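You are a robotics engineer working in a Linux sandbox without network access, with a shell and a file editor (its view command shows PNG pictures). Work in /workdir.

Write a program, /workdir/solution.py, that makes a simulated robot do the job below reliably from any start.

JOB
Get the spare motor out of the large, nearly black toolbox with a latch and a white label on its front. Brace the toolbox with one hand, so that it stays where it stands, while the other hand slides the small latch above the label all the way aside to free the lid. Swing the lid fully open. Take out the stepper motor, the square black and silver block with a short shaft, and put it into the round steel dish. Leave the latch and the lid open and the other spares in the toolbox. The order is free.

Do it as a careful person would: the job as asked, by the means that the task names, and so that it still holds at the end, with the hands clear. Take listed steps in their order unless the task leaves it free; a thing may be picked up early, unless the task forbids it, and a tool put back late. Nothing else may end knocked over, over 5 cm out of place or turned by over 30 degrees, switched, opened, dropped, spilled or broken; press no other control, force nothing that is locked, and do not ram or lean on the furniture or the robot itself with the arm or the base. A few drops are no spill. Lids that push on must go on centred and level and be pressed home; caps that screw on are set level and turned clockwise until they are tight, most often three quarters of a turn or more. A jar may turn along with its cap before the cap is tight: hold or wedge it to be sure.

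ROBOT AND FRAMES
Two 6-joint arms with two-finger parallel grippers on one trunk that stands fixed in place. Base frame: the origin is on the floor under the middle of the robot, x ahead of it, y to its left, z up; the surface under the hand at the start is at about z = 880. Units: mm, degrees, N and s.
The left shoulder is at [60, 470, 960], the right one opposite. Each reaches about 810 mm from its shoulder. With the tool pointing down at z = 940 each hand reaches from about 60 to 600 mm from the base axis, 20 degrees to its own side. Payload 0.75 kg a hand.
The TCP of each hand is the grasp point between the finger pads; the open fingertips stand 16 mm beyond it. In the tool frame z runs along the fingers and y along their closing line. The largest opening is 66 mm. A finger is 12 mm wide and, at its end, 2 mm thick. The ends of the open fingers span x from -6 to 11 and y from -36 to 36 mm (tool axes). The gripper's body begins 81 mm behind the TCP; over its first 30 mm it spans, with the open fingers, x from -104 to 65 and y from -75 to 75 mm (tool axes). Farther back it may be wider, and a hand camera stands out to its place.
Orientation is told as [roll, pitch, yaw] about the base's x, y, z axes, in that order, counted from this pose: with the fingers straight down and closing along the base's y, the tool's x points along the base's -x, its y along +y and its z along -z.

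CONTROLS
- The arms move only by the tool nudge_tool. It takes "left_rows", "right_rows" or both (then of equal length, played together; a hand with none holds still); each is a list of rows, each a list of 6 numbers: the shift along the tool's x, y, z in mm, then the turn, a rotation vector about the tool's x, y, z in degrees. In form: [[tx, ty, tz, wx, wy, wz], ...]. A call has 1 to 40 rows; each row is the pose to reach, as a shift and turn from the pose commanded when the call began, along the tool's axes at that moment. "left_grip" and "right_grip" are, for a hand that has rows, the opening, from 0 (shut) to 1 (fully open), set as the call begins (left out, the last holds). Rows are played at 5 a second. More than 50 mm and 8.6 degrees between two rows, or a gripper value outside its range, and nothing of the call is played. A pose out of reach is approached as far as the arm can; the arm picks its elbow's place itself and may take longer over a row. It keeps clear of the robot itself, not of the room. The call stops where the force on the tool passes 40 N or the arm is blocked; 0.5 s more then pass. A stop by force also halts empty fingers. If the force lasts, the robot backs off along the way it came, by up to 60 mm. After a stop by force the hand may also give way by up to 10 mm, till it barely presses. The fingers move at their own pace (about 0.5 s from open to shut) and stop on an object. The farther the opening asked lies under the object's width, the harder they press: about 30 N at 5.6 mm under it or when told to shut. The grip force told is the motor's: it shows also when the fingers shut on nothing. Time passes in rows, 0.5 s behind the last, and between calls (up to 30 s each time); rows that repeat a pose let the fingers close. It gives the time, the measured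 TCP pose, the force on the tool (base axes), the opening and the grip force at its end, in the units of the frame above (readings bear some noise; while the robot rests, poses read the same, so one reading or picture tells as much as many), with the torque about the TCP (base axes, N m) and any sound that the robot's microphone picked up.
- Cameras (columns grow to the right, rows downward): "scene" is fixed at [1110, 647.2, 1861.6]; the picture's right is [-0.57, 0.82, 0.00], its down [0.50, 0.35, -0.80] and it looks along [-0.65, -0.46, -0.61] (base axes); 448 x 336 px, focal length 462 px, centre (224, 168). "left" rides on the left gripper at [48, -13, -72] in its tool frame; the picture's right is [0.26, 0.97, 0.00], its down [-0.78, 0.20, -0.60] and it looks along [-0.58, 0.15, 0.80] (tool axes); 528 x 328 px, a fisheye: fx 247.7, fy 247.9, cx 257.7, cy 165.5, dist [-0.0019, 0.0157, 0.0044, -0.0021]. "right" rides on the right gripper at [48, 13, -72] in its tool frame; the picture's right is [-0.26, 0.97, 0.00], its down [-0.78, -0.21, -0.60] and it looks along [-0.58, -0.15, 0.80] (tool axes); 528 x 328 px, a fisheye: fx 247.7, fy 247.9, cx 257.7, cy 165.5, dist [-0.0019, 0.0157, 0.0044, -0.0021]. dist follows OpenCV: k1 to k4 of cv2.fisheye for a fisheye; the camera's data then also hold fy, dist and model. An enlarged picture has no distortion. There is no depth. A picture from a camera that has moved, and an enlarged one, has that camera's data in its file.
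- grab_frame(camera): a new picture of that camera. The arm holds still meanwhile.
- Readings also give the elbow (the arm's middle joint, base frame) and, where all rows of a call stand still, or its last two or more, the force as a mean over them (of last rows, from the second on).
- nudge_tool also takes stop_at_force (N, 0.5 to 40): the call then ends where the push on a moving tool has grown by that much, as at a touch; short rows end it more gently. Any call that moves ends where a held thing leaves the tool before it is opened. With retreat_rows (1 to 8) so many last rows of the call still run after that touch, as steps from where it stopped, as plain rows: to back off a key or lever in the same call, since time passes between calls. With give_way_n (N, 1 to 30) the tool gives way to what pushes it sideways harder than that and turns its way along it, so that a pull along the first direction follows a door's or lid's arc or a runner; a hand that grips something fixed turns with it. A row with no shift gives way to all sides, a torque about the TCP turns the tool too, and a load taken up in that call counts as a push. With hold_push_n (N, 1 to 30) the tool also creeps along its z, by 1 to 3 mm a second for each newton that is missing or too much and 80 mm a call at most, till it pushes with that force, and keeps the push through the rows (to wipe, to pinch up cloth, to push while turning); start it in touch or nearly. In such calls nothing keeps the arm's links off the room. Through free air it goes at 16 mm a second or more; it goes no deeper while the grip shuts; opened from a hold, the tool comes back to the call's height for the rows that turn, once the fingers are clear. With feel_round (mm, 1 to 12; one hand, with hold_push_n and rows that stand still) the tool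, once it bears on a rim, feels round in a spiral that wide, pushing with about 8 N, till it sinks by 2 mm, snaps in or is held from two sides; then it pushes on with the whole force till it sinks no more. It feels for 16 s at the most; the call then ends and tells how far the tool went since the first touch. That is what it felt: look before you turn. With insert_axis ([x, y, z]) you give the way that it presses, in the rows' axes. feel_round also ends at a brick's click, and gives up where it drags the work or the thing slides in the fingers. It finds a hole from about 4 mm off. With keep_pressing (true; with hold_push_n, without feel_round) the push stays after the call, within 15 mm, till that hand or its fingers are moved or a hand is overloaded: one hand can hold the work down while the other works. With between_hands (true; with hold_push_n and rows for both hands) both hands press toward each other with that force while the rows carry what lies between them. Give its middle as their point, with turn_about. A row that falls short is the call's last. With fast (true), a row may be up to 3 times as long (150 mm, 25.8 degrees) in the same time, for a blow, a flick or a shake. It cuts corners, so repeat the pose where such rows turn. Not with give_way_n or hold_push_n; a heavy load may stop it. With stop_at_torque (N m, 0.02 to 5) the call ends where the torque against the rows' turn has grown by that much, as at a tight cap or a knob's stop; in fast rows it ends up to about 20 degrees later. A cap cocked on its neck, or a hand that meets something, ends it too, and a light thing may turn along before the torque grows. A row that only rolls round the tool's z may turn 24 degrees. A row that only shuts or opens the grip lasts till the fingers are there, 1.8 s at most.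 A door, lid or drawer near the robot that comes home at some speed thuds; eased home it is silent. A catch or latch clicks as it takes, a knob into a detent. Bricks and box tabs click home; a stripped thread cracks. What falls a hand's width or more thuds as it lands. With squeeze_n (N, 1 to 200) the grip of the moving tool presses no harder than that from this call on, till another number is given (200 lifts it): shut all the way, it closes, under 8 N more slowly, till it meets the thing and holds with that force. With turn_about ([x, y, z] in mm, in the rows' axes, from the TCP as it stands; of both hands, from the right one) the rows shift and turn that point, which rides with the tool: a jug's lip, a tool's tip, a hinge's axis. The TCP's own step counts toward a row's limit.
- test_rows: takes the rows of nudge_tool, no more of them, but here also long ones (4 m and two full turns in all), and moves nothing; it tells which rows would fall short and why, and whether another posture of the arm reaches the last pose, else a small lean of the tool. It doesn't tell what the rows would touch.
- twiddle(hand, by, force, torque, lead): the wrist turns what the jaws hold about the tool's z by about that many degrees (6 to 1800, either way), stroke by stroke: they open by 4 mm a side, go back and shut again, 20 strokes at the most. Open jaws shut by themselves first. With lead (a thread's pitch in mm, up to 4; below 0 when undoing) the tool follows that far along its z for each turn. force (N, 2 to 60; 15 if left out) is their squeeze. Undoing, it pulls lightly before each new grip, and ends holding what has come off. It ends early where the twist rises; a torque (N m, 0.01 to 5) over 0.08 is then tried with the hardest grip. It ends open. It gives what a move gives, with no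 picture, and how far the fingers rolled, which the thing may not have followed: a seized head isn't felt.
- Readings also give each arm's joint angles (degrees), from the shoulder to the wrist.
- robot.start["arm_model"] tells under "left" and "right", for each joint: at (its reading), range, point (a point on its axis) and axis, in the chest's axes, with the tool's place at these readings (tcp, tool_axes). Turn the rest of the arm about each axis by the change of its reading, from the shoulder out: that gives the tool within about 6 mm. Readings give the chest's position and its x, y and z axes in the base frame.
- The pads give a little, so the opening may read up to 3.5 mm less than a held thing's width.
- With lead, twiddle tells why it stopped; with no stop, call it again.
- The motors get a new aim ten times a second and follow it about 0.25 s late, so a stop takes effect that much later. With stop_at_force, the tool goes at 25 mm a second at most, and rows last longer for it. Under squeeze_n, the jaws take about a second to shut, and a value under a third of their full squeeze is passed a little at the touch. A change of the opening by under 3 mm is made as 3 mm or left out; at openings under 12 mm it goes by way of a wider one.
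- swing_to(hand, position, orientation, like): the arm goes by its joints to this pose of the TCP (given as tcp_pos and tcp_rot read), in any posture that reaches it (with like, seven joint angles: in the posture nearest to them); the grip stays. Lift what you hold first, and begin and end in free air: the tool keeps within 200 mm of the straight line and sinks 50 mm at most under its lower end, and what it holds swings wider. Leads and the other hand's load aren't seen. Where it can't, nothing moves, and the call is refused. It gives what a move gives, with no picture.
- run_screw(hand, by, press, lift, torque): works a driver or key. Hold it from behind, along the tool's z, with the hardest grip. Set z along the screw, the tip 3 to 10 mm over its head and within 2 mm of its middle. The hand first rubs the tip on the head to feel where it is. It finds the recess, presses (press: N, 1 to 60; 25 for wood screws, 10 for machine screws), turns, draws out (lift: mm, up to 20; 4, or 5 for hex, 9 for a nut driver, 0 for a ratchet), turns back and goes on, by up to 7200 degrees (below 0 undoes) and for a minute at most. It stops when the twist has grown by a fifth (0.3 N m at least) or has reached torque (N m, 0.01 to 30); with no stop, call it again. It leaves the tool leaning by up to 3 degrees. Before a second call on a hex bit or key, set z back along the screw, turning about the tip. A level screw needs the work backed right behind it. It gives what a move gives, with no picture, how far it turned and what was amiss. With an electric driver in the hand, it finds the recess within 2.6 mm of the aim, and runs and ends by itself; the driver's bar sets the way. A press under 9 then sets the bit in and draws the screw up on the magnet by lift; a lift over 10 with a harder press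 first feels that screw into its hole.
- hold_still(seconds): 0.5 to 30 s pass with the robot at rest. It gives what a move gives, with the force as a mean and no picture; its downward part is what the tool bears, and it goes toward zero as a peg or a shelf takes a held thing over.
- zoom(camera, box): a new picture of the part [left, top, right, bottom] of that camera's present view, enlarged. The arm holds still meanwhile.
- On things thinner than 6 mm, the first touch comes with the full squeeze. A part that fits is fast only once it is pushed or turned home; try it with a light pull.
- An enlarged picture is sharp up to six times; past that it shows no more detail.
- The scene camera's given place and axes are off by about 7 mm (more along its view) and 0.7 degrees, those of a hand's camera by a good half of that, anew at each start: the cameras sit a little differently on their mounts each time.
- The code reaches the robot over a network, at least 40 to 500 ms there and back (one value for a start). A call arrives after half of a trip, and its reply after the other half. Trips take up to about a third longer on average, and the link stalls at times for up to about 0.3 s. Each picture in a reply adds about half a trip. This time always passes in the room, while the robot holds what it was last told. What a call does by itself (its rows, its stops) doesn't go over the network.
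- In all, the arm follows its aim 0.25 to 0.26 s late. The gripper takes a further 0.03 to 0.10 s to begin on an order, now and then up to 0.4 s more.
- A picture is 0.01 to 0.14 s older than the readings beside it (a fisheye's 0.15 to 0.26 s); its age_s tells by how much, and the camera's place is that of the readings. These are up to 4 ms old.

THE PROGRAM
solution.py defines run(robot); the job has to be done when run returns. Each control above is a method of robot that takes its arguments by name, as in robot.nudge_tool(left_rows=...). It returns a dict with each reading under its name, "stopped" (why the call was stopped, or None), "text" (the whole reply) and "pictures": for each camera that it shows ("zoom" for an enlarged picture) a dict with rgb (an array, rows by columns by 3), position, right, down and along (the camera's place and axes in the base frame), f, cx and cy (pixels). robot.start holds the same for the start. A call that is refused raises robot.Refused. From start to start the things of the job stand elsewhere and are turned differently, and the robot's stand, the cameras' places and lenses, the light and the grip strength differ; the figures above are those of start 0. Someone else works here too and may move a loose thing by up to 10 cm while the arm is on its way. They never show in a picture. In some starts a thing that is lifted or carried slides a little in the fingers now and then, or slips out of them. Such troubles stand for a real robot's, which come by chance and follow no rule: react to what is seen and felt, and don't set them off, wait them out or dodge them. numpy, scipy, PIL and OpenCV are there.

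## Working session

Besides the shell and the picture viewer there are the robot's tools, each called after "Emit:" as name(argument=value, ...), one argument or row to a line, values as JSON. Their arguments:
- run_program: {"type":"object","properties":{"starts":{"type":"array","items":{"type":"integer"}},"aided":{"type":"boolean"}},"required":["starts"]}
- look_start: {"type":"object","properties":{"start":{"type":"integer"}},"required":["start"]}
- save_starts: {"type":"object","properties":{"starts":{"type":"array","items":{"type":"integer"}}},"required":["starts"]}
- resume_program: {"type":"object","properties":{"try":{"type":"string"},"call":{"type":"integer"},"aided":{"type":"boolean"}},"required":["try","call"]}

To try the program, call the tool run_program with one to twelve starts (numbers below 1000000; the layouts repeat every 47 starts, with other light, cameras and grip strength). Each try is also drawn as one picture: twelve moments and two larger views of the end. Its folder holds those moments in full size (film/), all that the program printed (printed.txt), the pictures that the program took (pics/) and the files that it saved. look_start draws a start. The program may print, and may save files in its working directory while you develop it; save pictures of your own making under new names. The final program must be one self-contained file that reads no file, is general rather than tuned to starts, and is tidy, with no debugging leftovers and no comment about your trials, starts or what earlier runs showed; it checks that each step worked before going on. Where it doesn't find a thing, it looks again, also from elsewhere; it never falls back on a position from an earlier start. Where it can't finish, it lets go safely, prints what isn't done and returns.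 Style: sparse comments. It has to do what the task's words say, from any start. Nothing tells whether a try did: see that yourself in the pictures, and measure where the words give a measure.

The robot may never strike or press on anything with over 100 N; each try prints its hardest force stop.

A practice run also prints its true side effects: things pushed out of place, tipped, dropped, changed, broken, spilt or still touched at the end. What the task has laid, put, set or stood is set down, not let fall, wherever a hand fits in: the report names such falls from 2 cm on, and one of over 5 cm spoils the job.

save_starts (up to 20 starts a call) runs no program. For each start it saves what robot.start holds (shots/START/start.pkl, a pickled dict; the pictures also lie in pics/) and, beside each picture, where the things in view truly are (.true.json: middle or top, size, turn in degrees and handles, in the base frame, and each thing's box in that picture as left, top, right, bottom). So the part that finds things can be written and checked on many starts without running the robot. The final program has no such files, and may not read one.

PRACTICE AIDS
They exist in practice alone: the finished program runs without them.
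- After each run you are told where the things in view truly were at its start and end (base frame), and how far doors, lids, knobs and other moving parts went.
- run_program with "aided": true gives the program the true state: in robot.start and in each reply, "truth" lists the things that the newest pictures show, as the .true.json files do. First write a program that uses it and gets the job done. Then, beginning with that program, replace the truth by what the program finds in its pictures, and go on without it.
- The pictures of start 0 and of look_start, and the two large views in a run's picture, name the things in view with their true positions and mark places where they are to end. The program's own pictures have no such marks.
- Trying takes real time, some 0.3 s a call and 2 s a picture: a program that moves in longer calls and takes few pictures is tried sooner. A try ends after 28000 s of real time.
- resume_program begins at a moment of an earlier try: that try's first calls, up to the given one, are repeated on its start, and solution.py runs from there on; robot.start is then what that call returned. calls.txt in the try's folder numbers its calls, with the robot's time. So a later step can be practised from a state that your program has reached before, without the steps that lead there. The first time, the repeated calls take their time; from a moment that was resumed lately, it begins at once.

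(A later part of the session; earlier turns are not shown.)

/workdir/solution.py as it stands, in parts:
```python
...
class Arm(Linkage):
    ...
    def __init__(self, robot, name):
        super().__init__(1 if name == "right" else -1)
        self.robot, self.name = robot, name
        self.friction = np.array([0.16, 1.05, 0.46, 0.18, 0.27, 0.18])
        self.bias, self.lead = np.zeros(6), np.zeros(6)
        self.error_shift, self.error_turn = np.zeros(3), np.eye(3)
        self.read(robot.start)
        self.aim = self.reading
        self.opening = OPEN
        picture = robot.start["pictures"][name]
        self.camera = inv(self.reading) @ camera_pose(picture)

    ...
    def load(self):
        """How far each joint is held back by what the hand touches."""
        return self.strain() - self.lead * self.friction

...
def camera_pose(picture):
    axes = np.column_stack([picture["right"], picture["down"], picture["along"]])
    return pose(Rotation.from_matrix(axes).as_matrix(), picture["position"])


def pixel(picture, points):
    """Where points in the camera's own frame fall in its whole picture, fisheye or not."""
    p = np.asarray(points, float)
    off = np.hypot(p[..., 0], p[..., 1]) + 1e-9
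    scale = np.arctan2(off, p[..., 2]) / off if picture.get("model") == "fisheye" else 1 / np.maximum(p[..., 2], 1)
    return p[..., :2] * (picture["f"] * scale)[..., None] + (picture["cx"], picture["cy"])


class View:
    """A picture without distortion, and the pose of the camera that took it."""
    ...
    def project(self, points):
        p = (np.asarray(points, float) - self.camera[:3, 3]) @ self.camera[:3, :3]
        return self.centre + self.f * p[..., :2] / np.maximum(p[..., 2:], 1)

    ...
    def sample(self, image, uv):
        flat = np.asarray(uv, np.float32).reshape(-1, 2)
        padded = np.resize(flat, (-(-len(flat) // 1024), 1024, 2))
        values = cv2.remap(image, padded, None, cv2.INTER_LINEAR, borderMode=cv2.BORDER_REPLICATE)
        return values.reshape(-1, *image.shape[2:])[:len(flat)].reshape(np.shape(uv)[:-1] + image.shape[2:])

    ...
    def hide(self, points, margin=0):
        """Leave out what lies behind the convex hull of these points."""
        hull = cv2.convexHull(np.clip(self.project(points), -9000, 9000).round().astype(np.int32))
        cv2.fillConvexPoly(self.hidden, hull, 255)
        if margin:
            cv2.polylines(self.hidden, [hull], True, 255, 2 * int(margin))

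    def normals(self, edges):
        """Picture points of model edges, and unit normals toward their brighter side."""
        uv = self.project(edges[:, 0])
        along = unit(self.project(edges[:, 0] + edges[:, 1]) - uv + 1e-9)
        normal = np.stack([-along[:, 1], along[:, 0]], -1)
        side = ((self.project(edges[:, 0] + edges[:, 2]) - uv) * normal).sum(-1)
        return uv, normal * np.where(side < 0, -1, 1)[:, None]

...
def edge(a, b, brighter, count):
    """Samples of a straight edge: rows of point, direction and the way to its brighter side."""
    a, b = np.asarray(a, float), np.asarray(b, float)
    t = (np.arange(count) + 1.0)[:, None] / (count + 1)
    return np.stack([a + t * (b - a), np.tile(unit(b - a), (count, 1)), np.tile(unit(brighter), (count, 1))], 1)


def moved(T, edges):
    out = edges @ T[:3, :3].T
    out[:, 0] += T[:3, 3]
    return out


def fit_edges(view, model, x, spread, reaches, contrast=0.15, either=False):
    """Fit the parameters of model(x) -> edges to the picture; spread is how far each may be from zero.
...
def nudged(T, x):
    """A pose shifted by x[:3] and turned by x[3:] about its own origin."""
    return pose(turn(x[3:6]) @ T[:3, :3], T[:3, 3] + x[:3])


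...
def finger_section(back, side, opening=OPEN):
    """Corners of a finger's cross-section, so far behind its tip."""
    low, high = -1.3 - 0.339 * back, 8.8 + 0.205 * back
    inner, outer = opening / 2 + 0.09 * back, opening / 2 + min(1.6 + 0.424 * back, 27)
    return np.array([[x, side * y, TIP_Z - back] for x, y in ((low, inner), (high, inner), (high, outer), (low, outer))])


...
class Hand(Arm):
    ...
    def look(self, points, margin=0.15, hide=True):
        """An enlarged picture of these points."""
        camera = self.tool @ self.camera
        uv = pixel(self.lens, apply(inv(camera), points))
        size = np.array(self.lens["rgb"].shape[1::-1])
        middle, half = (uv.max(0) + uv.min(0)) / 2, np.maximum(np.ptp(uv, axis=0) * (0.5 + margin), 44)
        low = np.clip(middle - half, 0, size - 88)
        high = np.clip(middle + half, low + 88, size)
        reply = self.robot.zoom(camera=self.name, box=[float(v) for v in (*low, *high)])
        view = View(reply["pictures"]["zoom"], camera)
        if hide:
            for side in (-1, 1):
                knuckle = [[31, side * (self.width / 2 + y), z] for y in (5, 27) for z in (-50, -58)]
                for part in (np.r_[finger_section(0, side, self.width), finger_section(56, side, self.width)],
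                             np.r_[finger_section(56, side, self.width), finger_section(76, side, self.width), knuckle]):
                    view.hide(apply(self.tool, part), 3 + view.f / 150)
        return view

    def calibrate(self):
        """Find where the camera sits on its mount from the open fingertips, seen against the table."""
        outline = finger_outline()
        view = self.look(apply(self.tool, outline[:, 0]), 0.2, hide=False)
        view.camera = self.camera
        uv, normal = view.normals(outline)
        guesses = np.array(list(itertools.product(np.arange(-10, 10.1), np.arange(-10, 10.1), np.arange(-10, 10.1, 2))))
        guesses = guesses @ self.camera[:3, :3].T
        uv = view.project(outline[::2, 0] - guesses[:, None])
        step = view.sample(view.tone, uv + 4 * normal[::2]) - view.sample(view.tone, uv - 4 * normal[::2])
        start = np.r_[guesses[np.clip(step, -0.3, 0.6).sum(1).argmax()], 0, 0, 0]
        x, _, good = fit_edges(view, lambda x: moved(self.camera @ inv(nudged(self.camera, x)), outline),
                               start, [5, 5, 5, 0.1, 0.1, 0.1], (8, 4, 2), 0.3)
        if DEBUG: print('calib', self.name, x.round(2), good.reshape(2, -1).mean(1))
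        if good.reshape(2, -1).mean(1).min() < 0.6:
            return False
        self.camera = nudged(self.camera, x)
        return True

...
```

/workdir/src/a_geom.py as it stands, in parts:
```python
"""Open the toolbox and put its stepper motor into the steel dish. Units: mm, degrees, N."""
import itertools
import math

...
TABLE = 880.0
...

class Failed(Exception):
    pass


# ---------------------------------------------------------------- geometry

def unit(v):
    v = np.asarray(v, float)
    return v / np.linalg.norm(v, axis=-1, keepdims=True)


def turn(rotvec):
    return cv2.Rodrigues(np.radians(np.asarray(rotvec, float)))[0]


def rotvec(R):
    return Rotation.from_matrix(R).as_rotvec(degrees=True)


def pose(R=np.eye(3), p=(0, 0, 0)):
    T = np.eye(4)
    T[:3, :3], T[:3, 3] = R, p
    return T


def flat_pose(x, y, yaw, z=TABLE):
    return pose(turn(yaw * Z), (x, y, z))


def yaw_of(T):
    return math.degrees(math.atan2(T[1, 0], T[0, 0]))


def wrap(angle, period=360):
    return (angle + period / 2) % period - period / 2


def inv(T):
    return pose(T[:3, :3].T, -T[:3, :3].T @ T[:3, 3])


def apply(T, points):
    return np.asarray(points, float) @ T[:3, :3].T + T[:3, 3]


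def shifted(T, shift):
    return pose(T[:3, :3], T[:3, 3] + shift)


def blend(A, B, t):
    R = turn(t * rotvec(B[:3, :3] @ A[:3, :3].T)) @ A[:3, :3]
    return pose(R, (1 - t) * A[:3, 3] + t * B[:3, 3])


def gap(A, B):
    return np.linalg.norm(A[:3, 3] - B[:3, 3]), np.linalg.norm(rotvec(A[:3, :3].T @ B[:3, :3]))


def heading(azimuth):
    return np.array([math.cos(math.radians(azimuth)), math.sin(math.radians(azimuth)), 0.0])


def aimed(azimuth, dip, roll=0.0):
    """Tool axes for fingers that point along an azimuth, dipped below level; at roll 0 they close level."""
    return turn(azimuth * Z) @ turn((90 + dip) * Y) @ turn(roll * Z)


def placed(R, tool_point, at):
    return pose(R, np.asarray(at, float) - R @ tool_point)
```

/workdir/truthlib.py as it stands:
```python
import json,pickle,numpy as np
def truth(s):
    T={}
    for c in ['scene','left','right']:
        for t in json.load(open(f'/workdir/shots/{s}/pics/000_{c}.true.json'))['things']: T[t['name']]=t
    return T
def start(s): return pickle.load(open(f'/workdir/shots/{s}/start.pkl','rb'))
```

View /workdir/v/a.png

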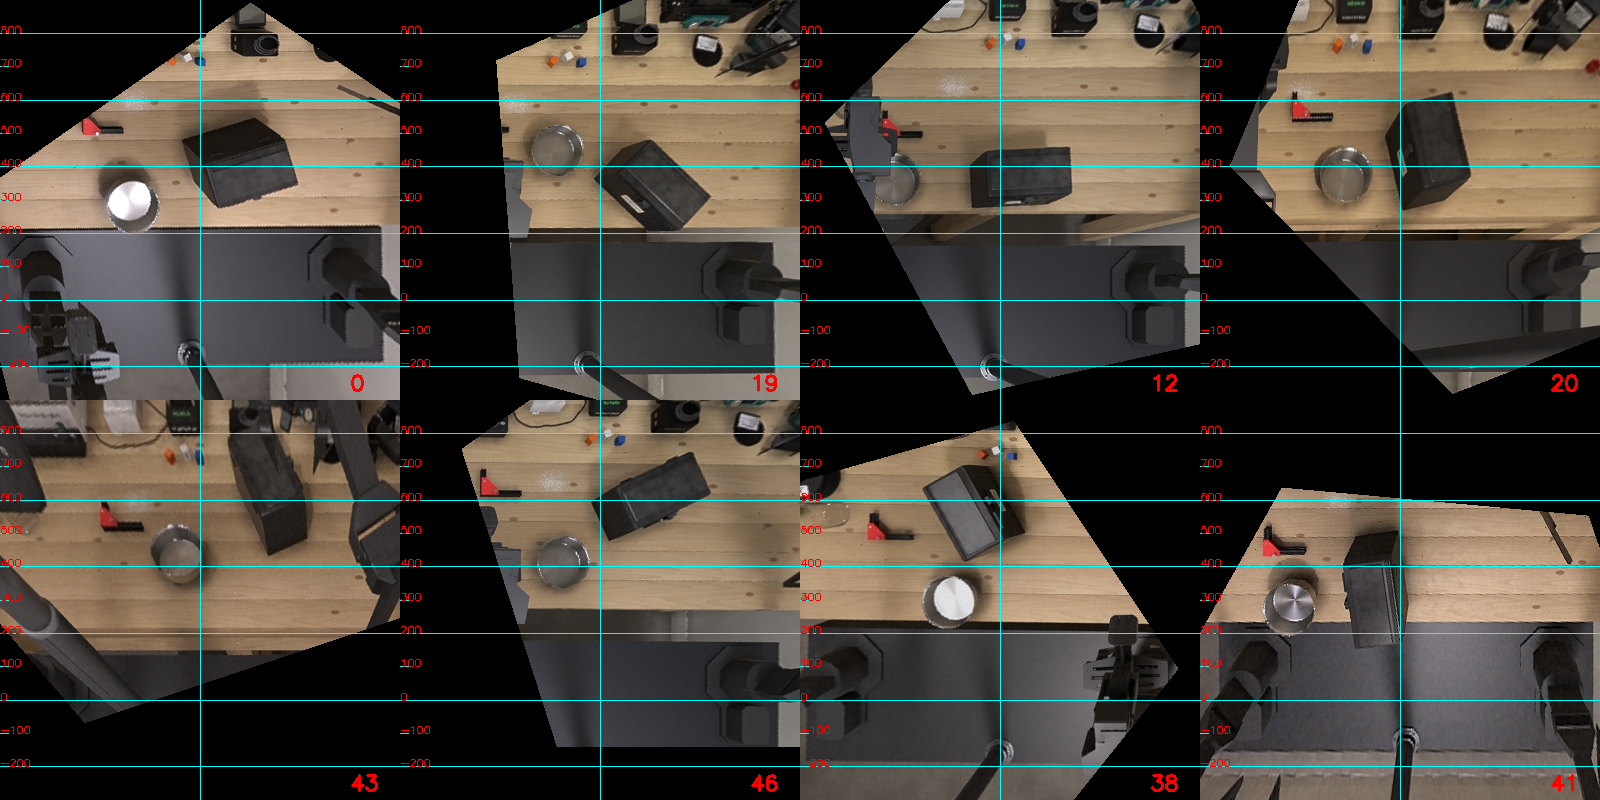

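```bash
cd /workdir && cat > src/b_arm.py <<'E'

# ---------------------------------------------------------------- arms

UPPER_ARM, UPPER_BEND, FOREARM, HAND = math.hypot(60, 300), math.atan2(60, 300), 300.0, 200.0
JOINT_LOW = np.array([-175, -104, 2, -175, -105, -175.0])
JOINT_HIGH = np.array([175, 70, 178, 175, 126, 175.0])
FRICTION = np.array([0.16, 1.05, 0.46, 0.18, 0.27, 0.18])
STIFFNESS = np.array([3.0, 3.4, 4.2, 0.5, 1.1, 0.15])  # N m a degree
WOBBLE = np.array([0.15, 0.3, 0.2, 0.3, 0.3, 0.4])
TOOL_DOWN = np.diag([-1.0, 1.0, -1.0])
OPEN = 66.0


def rot_z(a):
    c, s = math.cos(a), math.sin(a)
    return np.array([[c, -s, 0], [s, c, 0], [0, 0, 1]])


def rot_y(a):
    c, s = math.cos(a), math.sin(a)
    return np.array([[c, 0, s], [0, 1, 0], [-s, 0, c]])


def awkward(q):
    """Cost of a posture: near a joint's limit, a stretched elbow or a straight wrist."""
    if q is None:
        return math.inf
    room = np.minimum(q - JOINT_LOW, JOINT_HIGH - q).min()
    if room < 6 or q[2] < 27 or q[4] < 14:
        return math.inf
    return sum(max(0.0, over) ** 2 for over in ((20 - room) / 10, (58 - q[2]) / 14, (35 - q[4]) / 12, (abs(q[3]) - 110) / 40))


class Linkage:
    """Kinematics of one arm; side is 1 for the right arm and -1 for its mirror image."""

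    def __init__(self, side):
        self.side = side
        self.shoulder = np.array([60.0, -470.0 * side, 960.0])

    def links(self, q):
        q = np.radians(q)
        waist = rot_z(self.side * q[0])
        elbow = self.shoulder + UPPER_ARM * (waist @ rot_y(q[1] + UPPER_BEND))[:, 2]
        fore = waist @ rot_y(q[1] + q[2])
        wrist = elbow + FOREARM * fore[:, 2]
        R = fore @ rot_z(self.side * q[3]) @ rot_y(q[4]) @ rot_z(self.side * q[5])
        return elbow, wrist, pose(R, wrist + HAND * R[:, 2])

    def fk(self, q):
        return self.links(q)[2]

    def ik(self, T, near=None):
        """Joint angles for a tool pose, elbow up, or None where it is too far."""
        w = T[:3, 3] - HAND * T[:3, 2] - self.shoulder
        c = (w @ w - UPPER_ARM ** 2 - FOREARM ** 2) / (2 * UPPER_ARM * FOREARM)
        if abs(c) > 1:
            return None
        waist, bend = math.atan2(w[1], w[0]), math.acos(c)
        lean = math.atan2(math.hypot(w[0], w[1]), w[2]) - math.atan2(FOREARM * math.sin(bend), UPPER_ARM + FOREARM * c)
        M = (rot_z(waist) @ rot_y(lean + bend)).T @ T[:3, :3]
        pitch = math.acos(max(-1, min(1, M[2, 2])))
        both = [np.degrees([self.side * waist, lean - UPPER_BEND, bend + UPPER_BEND,
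                            self.side * math.atan2(k * M[1, 2], k * M[0, 2]), k * pitch,
                            self.side * math.atan2(k * M[2, 1], -k * M[2, 0])]) for k in (1, -1)]
        return both[0] if near is None else min(both, key=lambda q: np.abs(wrap(q - near)[3:5]).sum())

    def bearing(self, point):
        return math.degrees(math.atan2(point[1] - self.shoulder[1], point[0] - self.shoulder[0]))

    def sag(self, q):
        """How far each joint hangs from its command, friction aside."""
        elbow, wrist, T = self.links(q)
        out = heading(self.side * q[0])
        e, w, t = (out @ (p - self.shoulder) / 1000 for p in (elbow, wrist, T[:3, 3]))
        return np.array([0, 3.6 * e + 1.2 * (t - w) + 0.82, 0.3, 0, 0.7 * (t - w), 0])

    def give(self, q, point):
        """Degrees that each joint gives way for a newton at this point of the tool."""
        at = apply(self.fk(q), point)
        levers = np.array([apply(self.fk(q + d), point) - at for d in 0.01 * np.eye(6)]) / math.radians(0.01)
        return levers / 1000 / STIFFNESS[:, None]


class Arm(Linkage):
    """One arm, steered in true coordinates, with its sag and joint friction allowed for."""

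    def __init__(self, robot, name):
        super().__init__(1 if name == "right" else -1)
        self.robot, self.name = robot, name
        self.bias, self.lead = np.zeros(6), np.zeros(6)
        self.error_shift, self.error_turn = np.zeros(3), np.eye(3)
        self.read(robot.start)
        self.aim = self.reading
        self.opening = OPEN

    def read(self, reply):
        R = Rotation.from_euler("xyz", reply[self.name + "_tcp_rot"], degrees=True).as_matrix() @ TOOL_DOWN
        self.reading = pose(R, reply[self.name + "_tcp_pos"])
        joints = np.delete(np.array(reply[self.name + "_joint angles"], float), 2)
        q = self.ik(self.reading, joints)
        self.q = joints if q is None or np.abs(q - joints).max() > 3 else q
        self.width = reply[self.name + "_width"]
        self.force = np.array(reply[self.name + "_ft_force"], float)

    @property
    def tool(self):
        return self.as_true(self.reading)

    def locate(self, tool):
        """Take the tool's true pose from a picture."""
        self.error_shift = tool[:3, 3] - self.reading[:3, 3]
        self.error_turn = tool[:3, :3] @ self.reading[:3, :3].T

    def as_true(self, T):
        return pose(self.error_turn @ T[:3, :3], T[:3, 3] + self.error_shift)

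    def as_read(self, T):
        return pose(self.error_turn.T @ T[:3, :3], T[:3, 3] - self.error_shift)

    def posture(self, T):
        return self.ik(self.as_read(T))

    def effort(self, poses):
        return max(awkward(self.posture(T)) for T in poses)

    def felt(self, point):
        """The force with which this point of the tool pushes, from how far the joints are held back."""
        aim = self.ik(self.aim, self.q)
        if aim is None:
            return np.zeros(3)
        held = wrap(aim - self.q) + self.sag(self.q) - self.bias - self.lead * FRICTION
        A = self.give(self.q, point) / WOBBLE[:, None]
        return np.linalg.solve(A.T @ A + np.eye(3) / 400, A.T @ (held / WOBBLE))

    def play(self, aims, **options):
        """Send commanded poses as rows."""
        for first in range(0, len(aims), 40):
            part = aims[first:first + 40]
            steps = [inv(self.aim) @ T for T in part]
            rows = [[float(v) for v in (*S[:3, 3], *rotvec(S[:3, :3]))] for S in steps]
            reply = self.robot.nudge_tool(**{self.name + "_rows": rows, self.name + "_grip": self.opening / OPEN}, **options)
            self.read(reply)
            self.aim = part[-1]
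            if DEBUG: log(self, reply)
            if reply["stopped"]:
                self.aim = self.reading
                raise Stopped(reply["stopped"])

    def drive(self, path, load=0.0, **options):
        """Follow joint positions, one a row, leading each joint by its friction and by a load."""
        aims, last, before = [], self.aim, self.q
        for q in path:
            self.lead = np.clip(self.lead + 2 * (q - before) / 0.12, -1, 1)
            before = q
            aim = q - self.sag(q) + self.lead * FRICTION + self.bias + load
            T = self.fk(np.clip(aim, np.maximum(JOINT_LOW, [-180, -180, 17, -180, -180, -180]) + 1, JOINT_HIGH - 1))
            far, angle = gap(last, T)
            n = int(max(far / 48, angle / 8.2)) + 1
            aims += [blend(last, T, (k + 1) / n) for k in range(n)]
            last = T
        self.play(aims, **options)

    def line(self, targets, pace):
        """Joint positions along straight lines through true poses; pace is mm a row."""
        path, last, q = [], self.reading, self.q
        for target in targets:
            target = self.as_read(target)
            far, angle = gap(last, target)
            n = int(max(far / pace, angle / min(6.0, pace / 2))) + 1
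            for k in range(n):
                q = self.ik(blend(last, target, (k + 1) / n), q)
                if q is None or (q < JOINT_LOW).any() or (q > JOINT_HIGH).any():
                    raise Failed(f"the {self.name} hand cannot reach")
                path.append(q)
            last = target
        return path

    def move(self, *targets, pace=15.0, load=0.0):
        self.drive(self.line(targets, pace), load)

    def settle(self, target, within=1.5, pace=15.0):
        """Move through free air, and correct until the reading is on the target."""
        for _ in range(3):
            before, path = self.q, self.line([target], pace)
            self.drive(path)
            way = path[-1] - (path[-2] if len(path) > 1 else before)
            self.bias = np.clip(self.bias + np.where(np.abs(way) > 0.05, 0.4 * (path[-1] - self.q), 0), -0.5, 0.5)
            if gap(self.tool, target)[0] < within:
                break

    def grip(self, opening, rows=3, **options):
        self.opening = opening
        self.play([self.aim] * rows, **options)
E
python3 - <<'E'
s=open('/workdir/src/a_geom.py').read()
s=s.replace('''class Failed(Exception):
    pass
''','''class Failed(Exception):
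    pass


class Stopped(Failed):
    pass
''')
s=s.replace('''    return pose(R, np.asarray(at, float) - R @ tool_point)
''','''    return pose(R, np.asarray(at, float) - R @ tool_point)


def corners(low, high):
    return np.array(list(itertools.product(*zip(low, high))), float)


def block(T, low, high):
    """An obstacle: a cuboid in the frame T."""
    low, high = np.asarray(low, float), np.asarray(high, float)
    return inv(T @ pose(p=(low + high) / 2)), (high - low) / 2


def distances(points, blocks):
    least = np.full(len(points), np.inf)
    for frame, half in blocks:
        d = np.abs(apply(frame, points)) - half
        least = np.minimum(least, np.linalg.norm(np.maximum(d, 0), axis=1) + np.minimum(d.max(1), 0))
    return least
''')
s=s.replace("import itertools\n","import functools\nimport itertools\n")
open('/workdir/src/a_geom.py','w').write(s)
E
cat > src/d_hand.py <<'E'


# ---------------------------------------------------------------- hands

TIP_X, TIP_Z = 3.75, 16.0
TIP = np.array([TIP_X, 0, TIP_Z])
HAND_PARTS = (((-22, -75, -103), (22, 75, -72)), ((-32, -75, -101), (32, 75, -88)), ((-110, -25, -140), (-35, 25, -96)),
              ((38, -23, -92), (65, 23, -72)), ((-35, -35, -215), (35, 35, -103)))
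LINK_RADIUS = 40.0
PARKED = np.array([0, -19, 91, 0, 109, 0.0])


def finger_section(back, side, opening=OPEN):
    """Corners of a finger's cross-section, so far behind its tip."""
    low, high = -1.3 - 0.339 * back, 8.8 + 0.205 * back + 0.4 * min(max(back - 50, 0), 20)
    inner, outer = opening / 2 + 0.09 * back, opening / 2 + min(1.6 + 0.424 * back, 27)
    return np.array([[x, side * y, TIP_Z - back] for x, y in ((low, inner), (high, inner), (high, outer), (low, outer))])


def finger_outline():
    parts = []
    for side in (-1, 1):
        tip, base = finger_section(0, side), finger_section(24, side)
        parts += [edge(tip[0], base[0], -X, 14), edge(tip[0], tip[1], Z, 10), edge(tip[2], base[2], X, 14)]
    return np.concatenate(parts)


def finger_hulls(opening):
    return [np.r_[finger_section(a, side, opening), finger_section(b, side, opening)]
            for side in (-1, 1) for a, b in ((0, 50), (50, 70), (70, 80))]


@functools.lru_cache(None)
def hand_points(opening):
    points = [finger_section(back, side, opening) for side in (-1, 1) for back in range(0, 89, 4)]
    for low, high in HAND_PARTS:
        grid = np.array(list(itertools.product(*(np.linspace(a, b, int((b - a) / 24) + 2) for a, b in zip(low, high)))))
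        points.append(grid[((grid == low) | (grid == high)).any(1)])
    return np.concatenate(points)


class Hand(Arm):
    """An arm with its gripper's shape and its camera."""

    def __init__(self, robot, name):
        super().__init__(robot, name)
        self.lens = robot.start["pictures"][name]
        self.camera = inv(self.reading) @ camera_pose(self.lens)
        self.cargo = np.zeros((0, 3))
        free = np.zeros(self.lens["rgb"].shape[:2], np.uint8)
        free[1:-1, 20:-20] = 255
        for hull in finger_hulls(OPEN):
            between = np.concatenate([a + t * (hull - a) for a in hull for t in (0, 0.5)])
            cv2.fillConvexPoly(free, cv2.convexHull(pixel(self.lens, apply(inv(self.camera), between)).astype(np.int32)), 0)
        self.field = cv2.distanceTransform(free, cv2.DIST_L2, 3)

    def blocks(self, q=None):
        """The arm as obstacles."""
        elbow, wrist, T = self.links(self.q if q is None else q)
        T, r = self.as_true(T), LINK_RADIUS
        reach = self.opening / 2
        parts = [block(T, low, high) for low, high in HAND_PARTS]
        parts += [block(T, (-14, -reach - 16, -20), (16, reach + 16, 16)), block(T, (-28, -reach - 27, -72), (31, reach + 27, -20))]
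        for a, b in ((self.shoulder, elbow), (elbow, wrist)):
            along = unit(b - a)
            across = unit(np.cross(along, Z + 1e-3 * X))
            parts.append(block(pose(np.column_stack([along, across, np.cross(along, across)]), a), (-r, -r, -r), (310 + r, r, r)))
        return parts

    def clearance(self, q, obstacles, opening=None):
        """Least distance of the arm and what it holds from the obstacles and the table."""
        elbow, wrist, T = self.links(q)
        opening = self.opening if opening is None else opening
        points = apply(self.as_true(T), np.r_[hand_points(round(opening)), self.cargo])
        spine = elbow + np.linspace(0, 1, 9)[:, None] * (wrist - elbow)
        points, radius = np.r_[points, spine], np.r_[np.zeros(len(points)), np.full(len(spine), LINK_RADIUS)]
        return (np.minimum(distances(points, obstacles), points[:, 2] - TABLE) - radius).min()

    def room(self, poses, obstacles, opening=None):
        return min(self.clearance(self.posture(T), obstacles, opening) for T in poses)

    def swing(self, a, b, pace):
        """Joint positions from a to b, eased at both ends."""
        far = sum(gap(self.fk(a + t * (b - a)), self.fk(a + (t + 0.25) * (b - a)))[0] for t in (0, 0.25, 0.5, 0.75))
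        n = int(1.5 * max(far, 6 * np.abs(b - a).max()) / pace) + 2
        return [a + (b - a) * t * t * (3 - 2 * t) for t in np.arange(1, n + 1) / n]

    def travel(self, goal, obstacles, pace=40.0):
        """Go to a posture through free air, by way of raised ones if need be."""
        def raised(q, by):
            return q + by * np.array([0, -1, 0.25, 0, 0, 0])

        start = self.q
        ends = [self.clearance(q, obstacles) for q in (start, goal)]
        routes = [[raised(start, a)] * (a > 0) + [raised(goal, b)] * (b > 0)
                  for a, b in sorted(itertools.product((0, 12, 25, 45), repeat=2), key=sum)]
        routes += [[raised(start, a), PARKED, raised(goal, a)] for a in (12, 25)]
        for margin in (45, 30, 18):
            for route in routes:
                stops = [start, *route, goal]
                path = [q for a, b in zip(stops, stops[1:]) for q in self.swing(a, b, pace)]
                tips = np.array([self.fk(q)[:3, 3] for q in path])
                needed = np.minimum(margin, np.minimum(*(end - 2 + 0.2 * np.linalg.norm(tips - self.fk(q)[:3, 3], axis=1)
                                                         for end, q in zip(ends, (start, goal)))))
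                if all(self.clearance(q, obstacles) >= need for q, need in zip(path, needed)):
                    return self.drive(path)
        raise Failed(f"the {self.name} hand finds no free way")

    def sees(self, tool, points):
        """How far inside the camera's free field, in pixels, the points lie with the tool at this pose."""
        uv = pixel(self.lens, apply(inv(tool @ self.camera), points))
        u, v = np.clip(uv, 0, np.array(self.field.shape[::-1]) - 1).astype(int).T
        return self.field[v, u].min()

    def look(self, points, margin=0.15, hide=True):
        """An enlarged picture of these points."""
        camera = self.tool @ self.camera
        uv = pixel(self.lens, apply(inv(camera), points))
        size = np.array(self.lens["rgb"].shape[1::-1])
        middle, half = (uv.max(0) + uv.min(0)) / 2, np.maximum(np.ptp(uv, axis=0) * (0.5 + margin), 44)
        low = np.clip(middle - half, 0, size - 88)
        high = np.clip(middle + half, low + 88, size)
        reply = self.robot.zoom(camera=self.name, box=[float(v) for v in (*low, *high)])
        view = View(reply["pictures"]["zoom"], camera)
        for hull in finger_hulls(self.width) * hide:
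            view.hide(apply(self.tool, hull), 3 + view.f / 150)
        if DEBUG: keep(self, view, reply)
        return view

    def calibrate(self):
        """Find where the camera sits on its mount from the open fingertips, seen against the table."""
        outline = finger_outline()
        view = self.look(apply(self.tool, outline[:, 0]), 0.2, hide=False)
        view.camera = self.camera
        uv, normal = view.normals(outline)
        guesses = np.array(list(itertools.product(np.arange(-10, 10.1), np.arange(-10, 10.1), np.arange(-10, 10.1, 2))))
        guesses = guesses @ self.camera[:3, :3].T
        uv = view.project(outline[::2, 0] - guesses[:, None])
        step = view.sample(view.tone, uv + 4 * normal[::2]) - view.sample(view.tone, uv - 4 * normal[::2])
        start = np.r_[guesses[np.clip(step, -0.3, 0.6).sum(1).argmax()], 0, 0, 0]
        x, _, good = fit_edges(view, lambda x: moved(self.camera @ inv(nudged(self.camera, x)), outline),
                               start, [5, 5, 5, 0.1, 0.1, 0.1], (8, 4, 2), 0.3)
        if DEBUG: print('calib', self.name, x[:3].round(1), good.reshape(2, -1).mean(1))
        if good.reshape(2, -1).mean(1).min() < 0.6:
            return False
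        self.camera = nudged(self.camera, x)
        return True
E
cat > src/e_things.py <<'E'


# ---------------------------------------------------------------- the toolbox (x along it, front toward -y)

BODY = ((-115, -63, 0), (115, 67, 88))
LID = ((-115, -63, 88), (115, 67, 105))
FITTINGS = ((-86, -78, 73), (37, -63, 96))
HINGE = np.array([0, 69.6, 88])
LABEL = np.array([[-35, -63.2, 53.6], [35, -63.2, 53.6], [35, -63.2, 33.6], [-35, -63.2, 33.6]])
LATCH_HALF, LATCH_TRAVEL, LID_OPEN = 11.0, 26.0, 96.0
DISH_RADIUS, DISH_HEIGHT = 75.0, 42.0


def lid_pose(angle):
    return placed(turn(-angle * X), HINGE, HINGE)


def outline(points, counts, inward=True):
    """Edges of a flat polygon that is brighter, or darker, than what is around it."""
    middle = np.mean(points, 0)
    return np.concatenate([edge(a, b, (middle - (a + b) / 2) * (1 if inward else -1), n)
                           for a, b, n in zip(points, np.roll(points, -1, 0), counts)])


def find_label(view, box):
    """The box's pose as its label shows it, or None."""
    want = view.project(apply(box, LABEL))
    area = cv2.contourArea(want.astype(np.float32))
    low, high = np.percentile(view.tone, [10, 99.5])
    quads = []
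    for level in (0.3, 0.45, 0.6, 0.75, 0.88):
        bright = ((view.tone > low + level * (high - low)) & (view.hidden == 0)).astype(np.uint8)
        for contour in cv2.findContours(bright, cv2.RETR_LIST, cv2.CHAIN_APPROX_SIMPLE)[0]:
            hull = cv2.convexHull(contour)
            if len(hull) >= 4 and 0.4 * area < cv2.contourArea(contour) < 2.5 * area:
                quad = cv2.approxPolyN(hull, 4).reshape(-1, 2).astype(float)
                quads += [np.roll(q, k, 0) for q in (quad, quad[::-1]) for k in range(4) if len(q) == 4]
    quads.sort(key=lambda q: np.abs(q - q.mean(0) - want + want.mean(0)).mean())
    middle = LABEL.mean(0)
    label, shape = box @ pose(p=middle), LABEL - middle
    edges = outline(shape, (24, 12, 24, 12))
    for quad in quads[:4]:
        x = least_squares(lambda x: np.r_[(view.project(apply(nudged(label, x), shape)) - quad).ravel(), x[3:] / 3], np.zeros(6)).x
        x, _, good = fit_edges(view, lambda x: moved(nudged(label, x), edges), x, [200, 200, 200, 8, 8, 8], (6, 3, 2), 0.25)
        if good.mean() > 0.85:
            return nudged(label, x) @ pose(p=-middle)
    return None
E
cat > src/g_job.py <<'E'


# ---------------------------------------------------------------- the job

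LATCH_TIP = np.array([-1.3, OPEN / 2, TIP_Z])
BRACE_FORCE = 13.0


class Moved(Failed):
    pass


def cheapest(options, extra, what):
    """Of (cost, plan) pairs, the plan whose cost and further cost, dearer to reckon, sum least."""
    best = (math.inf, None)
    for cost, plan in sorted(options, key=lambda option: option[0]):
        if cost >= best[0]:
            break
        best = min(best, (cost + extra(plan), plan), key=lambda option: option[0])
    if DEBUG: print('plan', what, round(best[0], 1))
    if best[1] is None:
        raise Failed(f"found no way {what}")
    return best[1]


def tight(room, least, ample):
    return math.inf if room < least else 4 * max(0.0, (ample - room) / (ample - least)) ** 2


class Job:
    def __init__(self, robot):
        self.robot = robot
        self.hands = self.right, self.left = Hand(robot, "right"), Hand(robot, "left")
        self.box = self.dish = None
        self.lid = 0.0

    def other(self, hand):
        return self.left if hand is self.right else self.right

    def box_blocks(self):
        return [block(self.box, *BODY), block(self.box, *FITTINGS), block(self.box @ lid_pose(self.lid), *LID)]

    def dish_blocks(self):
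        r = DISH_RADIUS
        return [block(self.dish @ pose(turn(a * Z)), (-r, -r / 2, 0), (r, r / 2, DISH_HEIGHT)) for a in (0, 45, 90, 135)]

    def obstacles(self, hand):
        things = self.box_blocks() if self.box is not None else []
        return things + (self.dish_blocks() if self.dish is not None else []) + self.other(hand).blocks()

    def go(self, hand, target, pace=40.0):
        goal = hand.posture(target)
        if goal is None:
            raise Failed(f"the {hand.name} hand cannot reach")
        hand.travel(goal, self.obstacles(hand), pace)

    def park(self, hand):
        if np.abs(hand.q - PARKED).max() > 5:
            hand.travel(PARKED, self.obstacles(hand))

    def at(self, R, tool_point, box_point):
        return self.box @ placed(R, tool_point, box_point)

    def facing_label(self, R, distance, aside=0.0):
        return self.at(R, np.array([48 - 0.22 * distance, aside, distance - 72]), LABEL.mean(0))

    def fix(self, hand, margin=0.35):
        """Measure the hand against the box's label. Gives the picture and how far the label was off."""
        view = hand.look(apply(self.box, np.r_[LABEL, corners((-14, -74, 73), (40, -63, 96))]), margin)
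        seen = find_label(view, self.box)
        if seen is None:
            raise Moved("the label is not where it was")
        off = apply(seen, LABEL.mean(0)) - apply(self.box, LABEL.mean(0))
        if DEBUG: print('fix', hand.name, 'off', off.round(1), 'turn', rotvec(seen[:3, :3] @ self.box[:3, :3].T).round(1))
        if np.linalg.norm(off) > 35 or gap(seen, self.box)[1] > 12:
            raise Moved("the toolbox has moved")
        self.box = shifted(self.box, off * [1, 1, 0])
        hand.locate(self.box @ inv(seen) @ hand.tool)
        view.camera = hand.tool @ hand.camera
        return view, np.linalg.norm(off)

    # ---- latch

    def latch_poses(self, R):
        return [self.facing_label(R, 215), self.facing_label(R, 150),
                self.at(R, LATCH_TIP, (-22, -68, 79)), self.at(R, LATCH_TIP, (18, -68, 79))]

    def brace_poses(self, R, spot):
        return [self.at(R, TIP, np.add(spot, rise * Z)) for rise in (45, 0, -12)]

    def plan_latch(self):
        options = [(hand.effort(self.latch_poses(aimed(azimuth, dip))) + ((azimuth - 76) / 25) ** 2 + ((dip - 37) / 12) ** 2,
                    (hand, aimed(azimuth, dip)))
                   for hand in self.hands for azimuth in range(36, 87, 7) for dip in (18, 25, 31, 37, 44)]
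        braces = {hand: self.brace_options(hand) for hand in self.hands}
        options = [(cost + min((c for c, _ in braces[self.other(hand)]), default=math.inf), (hand, R)) for cost, (hand, R) in options]
        hand, R = cheapest(options, lambda plan: tight(plan[0].room(self.latch_poses(plan[1]), self.dish_blocks(), OPEN), 12, 35),
                           "to the latch")
        brace = self.other(hand)
        busy = self.dish_blocks() + [b for T in self.latch_poses(R) for b in hand.blocks(hand.posture(T))]
        return hand, R, brace, *cheapest(braces[brace], lambda plan: tight(brace.room(self.brace_poses(*plan)[:2], busy, 0), 18, 45),
                                         "to brace the toolbox")

    def brace_options(self, hand):
        options = []
        for x, y in itertools.product(range(-96, 97, 24), (-40, -20, 0, 20, 44)):
            spot = np.array([x, y, LID[1][2]])
            straight = hand.bearing(apply(self.box, spot)) - yaw_of(self.box)
            for aside, dip in itertools.product((-30, 0, 30), (12, 20, 28, 36, 45, 55, 65)):
                R = aimed(straight + aside, dip)
                cost = hand.effort(self.brace_poses(R, spot)[::2])
                cost += (x / 110) ** 2 + ((y + 40) / 80) ** 2 + (aside / 45) ** 2 + ((dip - 58) / 30) ** 2
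                options.append((cost, (R, spot)))
        return [option for option in options if option[0] < math.inf]

    def touch_lid(self, hand, R, spot):
        """Lower the shut fingers until they rest on the lid."""
        for rise in range(18, -25, -6):
            target = self.at(R, TIP, spot + rise * Z)
            hand.move(target, pace=6)
            if DEBUG: print('  touch', rise, (hand.tool - target)[:3, 3].round(1), hand.felt(TIP).round(1))
            if hand.tool[2, 3] - target[2, 3] > 6:
                return hand.q
        raise Moved("the bracing hand did not meet the lid")

    def bear(self, hand, rest, force):
        hand.lead = hand.lead * 1.0
        hand.drive([rest] * 3, hand.give(rest, TIP) @ force)
        if DEBUG: print('  bear', force.round(1), hand.force, hand.felt(TIP).round(1))

    def push_latch(self, hand, R, brace, rest):
        """Push in short steps, harder as needed, while the bracing hand pushes back."""
        along, counter, sliding, stuck = self.box[:3, 0], 0.0, [], 0
        place = apply(inv(self.box) @ hand.tool, LATCH_TIP)
        for _ in range(45):
            push = max(0.0, hand.felt(LATCH_TIP) @ along)
            if abs(min(0.6 * push, 7) - counter) > 1.8:
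                counter = min(0.6 * push, 7)
                self.bear(brace, rest, -BRACE_FORCE * Z - counter * along)
            step = np.clip((99, -68, 79) - place, -2, 2.5)
            hand.move(self.at(R, LATCH_TIP, place + step), pace=5, load=hand.give(hand.q, LATCH_TIP) @ along * (push + 1))
            before, place = place, apply(inv(self.box) @ hand.tool, LATCH_TIP)
            if DEBUG: print('  latch', place.round(1), round(push, 1), hand.force)
            stuck = stuck + 1 if place[0] - before[0] < 0.8 else 0
            if not stuck and place[0] > -6:
                sliding.append(push)
            at_end = place[0] > LATCH_TRAVEL - LATCH_HALF - 3.5
            if at_end and stuck >= 2 and push > np.median(sliding or [0]) + 1.5 or place[0] > 21 or push > 16:
                break
        return place

    def slide_latch(self):
        hand, R, brace, brace_R, spot = self.plan_latch()
        if DEBUG: print('latch', hand.name, describe(R), 'brace', describe(brace_R), spot)
        far, _, _, _ = self.latch_poses(R)
        hand.opening, brace.opening = OPEN, 0.0
        self.go(hand, far)
        self.fix(hand, 0.6)
        self.go(brace, self.brace_poses(brace_R, spot)[0])
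        hand.move(self.latch_poses(R)[1])
        self.fix(hand)
        rest = self.touch_lid(brace, brace_R, spot)
        for share in (0.5, 1):
            self.bear(brace, rest, -share * BRACE_FORCE * Z)
        self.fix(hand)
        hand.move(self.at(R, LATCH_TIP, (-22, -80, 79)))
        hand.settle(self.latch_poses(R)[2], pace=6)
        place = self.push_latch(hand, R, brace, rest)
        hand.move(self.at(R, LATCH_TIP, (place[0] - 6, -69, 79)), pace=4)
        self.bear(brace, rest, -0.5 * BRACE_FORCE * Z)
        hand.move(self.at(R, LATCH_TIP, (place[0] - 8, -95, 82)), self.latch_poses(R)[1], pace=10)
        brace.drive([rest] * 2)
        brace.move(self.brace_poses(brace_R, spot)[0], pace=8)
        if DEBUG: stage('latched')
        view, moved_by = self.fix(hand)
        hand.move(self.latch_poses(R)[0])
        brace.opening = OPEN
        self.park(brace)

    # ---- lid

    @staticmethod
    def lower_tip(R):
        """The corner of the lower fingertip that is nearest to the box."""
        side = -np.sign(R[2, 1])
        return np.array([TIP_X + 5 * np.clip(R[1, 0] / 0.15, -1, 1), side * OPEN / 2, TIP_Z])

    def on_lid(self, R, angle, lid_point):
        return self.at(R, self.lower_tip(R), apply(lid_pose(angle), lid_point))

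    def lid_poses(self, R, x):
        aside = self.lower_tip(R)[1]
        return [self.facing_label(R, 215, 1.8 * aside), self.facing_label(R, 150, 1.4 * aside), self.on_lid(R, 0, (x, -64, 82)),
                self.on_lid(R, 22, (x, -45, 78)), self.on_lid(R, 60, (x, -45, 88)), self.on_lid(R, LID_OPEN + 2, (x, -45, 88))]

    def plan_lid(self):
        options = []
        for hand, azimuth, dip, roll, x in itertools.product(self.hands, range(42, 139, 8), (8, 14, 20, 26), (-90, 90), (-48, -60, -72)):
            R = aimed(azimuth, dip, roll)
            cost = hand.effort(self.lid_poses(R, x)) + ((azimuth - 90) / 30) ** 2 + ((dip - 18) / 10) ** 2 + ((x + 56) / 20) ** 2
            options.append((cost, (hand, R, x)))
        return cheapest(options, lambda plan: tight(plan[0].room(self.lid_poses(*plan[1:])[:3], self.dish_blocks(), OPEN), 10, 30),
                        "to the lid's lip")

    def open_lid(self):
        hand, R, x = self.plan_lid()
        if DEBUG: print('lid', hand.name, describe(R), x)
        self.park(self.other(hand))
        self.go(hand, self.lid_poses(R, x)[0])
        self.fix(hand, 0.6)
        hand.move(self.lid_poses(R, x)[1])
        self.fix(hand)
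        hand.move(self.on_lid(R, 0, (x, -90, 82)))
        hand.settle(self.on_lid(R, 0, (x, -72, 82)), pace=8)
        hand.settle(self.on_lid(R, 0, (x, -64, 82)), pace=4)
        hand.move(*[self.on_lid(R, a, (x, -64, 90)) for a in range(0, 25, 2)], pace=4)
        hand.move(self.on_lid(R, 24, (x, -66, 78)), self.on_lid(R, 24, (x, -100, 78)), pace=6)
        if DEBUG: stage('ajar')
        hand.look(apply(self.box, corners((x - 40, -63, 80), (x + 40, -40, 160))))
        hand.move(self.on_lid(R, 22, (x, -45, 78)), pace=6)
        hand.move(*[self.on_lid(R, a, (x, -45, 88)) for a in range(24, 91, 3)], pace=7)
        hand.move(*[self.on_lid(R, a, (x, -45, 88)) for a in (92, 94, 96, LID_OPEN + 1.5)], pace=3)
        hand.move(self.on_lid(R, 88, (x, -45, 88)), self.on_lid(R, 55, (x, -60, 88)))
        self.lid = LID_OPEN
        return hand

    # ---- looking

    def viewpoint(self, hands, points, eyes, least_room=30):
        """A hand and its pose from which these points show; eyes are (cost, place of the camera)."""
        options = []
        for hand, (cost, eye) in itertools.product(hands, eyes):
            for aside, dip, roll in itertools.product((-50, -25, 0, 25, 50), (30, 45, 60, 75, 90), range(-135, 136, 45)):
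                T = placed(aimed(hand.bearing(eye) + aside, dip, roll), hand.camera[:3, 3], eye)
                effort = hand.effort([T])
                if effort < math.inf:
                    options.append((cost + effort + tight(hand.sees(T, points), 2, 30) + (roll / 150) ** 2 + (aside / 80) ** 2, (hand, T)))
        things = self.box_blocks() + self.dish_blocks()
        return cheapest(options, lambda plan: tight(plan[0].room([plan[1]], things), least_room, 60), "to get a view")
E
cat > src/x1.py <<'E'

DEBUG=True
LOG=[];KEPT=[];JOB=None;STAGE=['start']
np.set_printoptions(suppress=True,precision=2,linewidth=170)
def describe(R):
    z=R[:,2];az=math.degrees(math.atan2(z[1],z[0]));dip=math.degrees(math.asin(np.clip(-z[2],-1,1)))
    return round(az),round(dip),round(rotvec(aimed(az,dip).T@R)[2])
def log(h,reply):
    LOG.append((h.name,h.q,h.ik(h.aim,h.q),h.lead.copy(),h.force,reply[h.name+'_ft_torque'],reply['stopped']))
    if reply['stopped'] or 'short' in reply['text'] or reply.get('sound'): print('REPLY',reply['text'][:300].replace('\n',' '))
def keep(h,view,reply):
    KEPT.append(dict(stage=STAGE[0],hand=h.name if h else 'scene',pic=reply['pictures'].get('zoom') or reply['pictures']['scene'],camera=view.camera,hidden=view.hidden.copy(),tool=h.tool if h else None,reading=h.reading if h else None,width=h.width if h else None,truth=reply.get('truth'),box=JOB.box,dish=JOB.dish,lid=JOB.lid,qs=[k.q for k in JOB.hands]))
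def stage(s): STAGE[0]=s;print('==',s)
def dump():
    import pickle,zlib
    for k in KEPT:
        k['pic']=dict(k['pic']);k['pic']['rgb']=cv2.imencode('.png',np.asarray(k['pic']['rgb']))[1];k['hidden']=cv2.imencode('.png',k['hidden'])[1]
    pickle.dump(KEPT,open('kept.pkl','wb'));pickle.dump(LOG,open('log.pkl','wb'))
E
cat > src/x2.py <<'E'
def run(robot):
    import io,contextlib,traceback
    buf=io.StringIO()
    with contextlib.redirect_stdout(buf):
        try: go(robot)
        except Exception as e: traceback.print_exc(file=buf);err=repr(e)
        else: err='ok'
        finally: dump()
    open('out.txt','w').write(buf.getvalue());print(err)
def go(robot):
    global JOB
    j=JOB=Job(robot)
    for h in j.hands: h.calibrate()
    stage('survey')
    for h in j.hands:
        h.travel(h.posture(survey_pose(h)),[])
    T={t['name']:t for t in robot.start['truth']}
    for h in j.hands: h.look(apply(h.tool@h.camera,[[-200,-70,100],[200,70,100]]),0)
    r=robot.grab_frame(camera='scene');p=r['pictures']['scene'];keep(None,View(p,camera_pose(p)),r)
    for k in KEPT: T.update({t['name']:t for t in k['truth']})
    c=T['spares case'];j.box=flat_pose(*c['centre'][:2],c['yaw']);j.dish=flat_pose(*T['steel parts dish']['centre'][:2],0)
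    stage('close')
    for h in j.hands: h.look(apply(j.box,corners(BODY[0],LID[1])),0.1)
    j.left.look(apply(j.dish,corners((-75,-75,0),(75,75,42))),0.1)
    stage('latch');j.slide_latch()
    stage('lid');h=j.open_lid()
    stage('inside')
    pts=apply(j.box,corners((-115,-63,20),(115,67,88)))
    g,T=j.viewpoint(j.hands,pts,[(((x)/90)**2+((y+10)/50)**2+((z-330)/80)**2,apply(j.box,[x,y,z])) for x in(-80,0,80) for y in(-60,-10) for z in(290,340)])
    print('view',g.name,describe(j.box[:3,:3].T@T[:3,:3]),apply(inv(j.box)@T,g.camera[:3,3]))
    j.park(j.other(g));j.go(g,T);g.look(np.r_[pts,apply(j.box@lid_pose(96),corners(*LID))],0.03);g.look(pts,0.05)
def survey_pose(h):
    return placed(aimed(45*h.side,62),h.camera[:3,3],(250,-270*h.side+30,1300))
E
cat > build.sh <<'E'
cd /workdir; cat src/[a-h]_*.py src/x1.py src/x2.py > solution.py
E
sh build.sh; cat > offl.py <<'E'
import sys,time
exec(open('/workdir/solution.py').read())
from truthlib import *
class R: pass
DEBUG=False
def job(s):
    r=R();r.start=start(s);j=Job(r);T=truth(s);c=T['spares case']
    j.box=flat_pose(*c['centre'][:2],c['yaw']);j.dish=flat_pose(*T['steel parts dish']['centre'][:2],0);return j
if __name__=='__main__':
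  for s in sorted(range(47),key=lambda s:wrap(truth(s)['spares case']['yaw']+90)):
    j=job(s);t=time.time();o='%2d yaw %4d '%(s,wrap(yaw_of(j.box)+90)-90)
    try:
        h,Rl,b,Rb,sp=j.plan_latch();o+='latch %s %s e%.1f | brace %s %s e%.1f q2 %d '%(h.name[0],describe(Rl)[:2],h.effort(j.latch_poses(Rl)),describe(Rb)[:2],sp[:2],b.effort(j.brace_poses(Rb,sp)),b.posture(j.brace_poses(Rb,sp)[1])[2])
    except Failed as e: o+=str(e)
    try:
        h,Rl,x=j.plan_lid();o+='| lid %s %s %d e%.1f'%(h.name[0],describe(Rl),x,h.effort(j.lid_poses(Rl,x)))
    except Failed as e: o+=str(e)
    print(o,'%.1fs'%(time.time()-t))
  print([h.posture(survey_pose(h)) for h in j.hands])
E
python3 offl.py
```

```text
21 yaw -188 latch l (78, 37) e0.0 | brace (-117, 55) [ 24 -20] e0.0 q2 75 | lid l (114, 20, -90) -48 e0.1 0.3s
39 yaw -180 latch l (78, 37) e0.0 | brace (-120, 55) [ 48 -20] e0.0 q2 64 | lid l (98, 20, -90) -60 e0.0 0.3s
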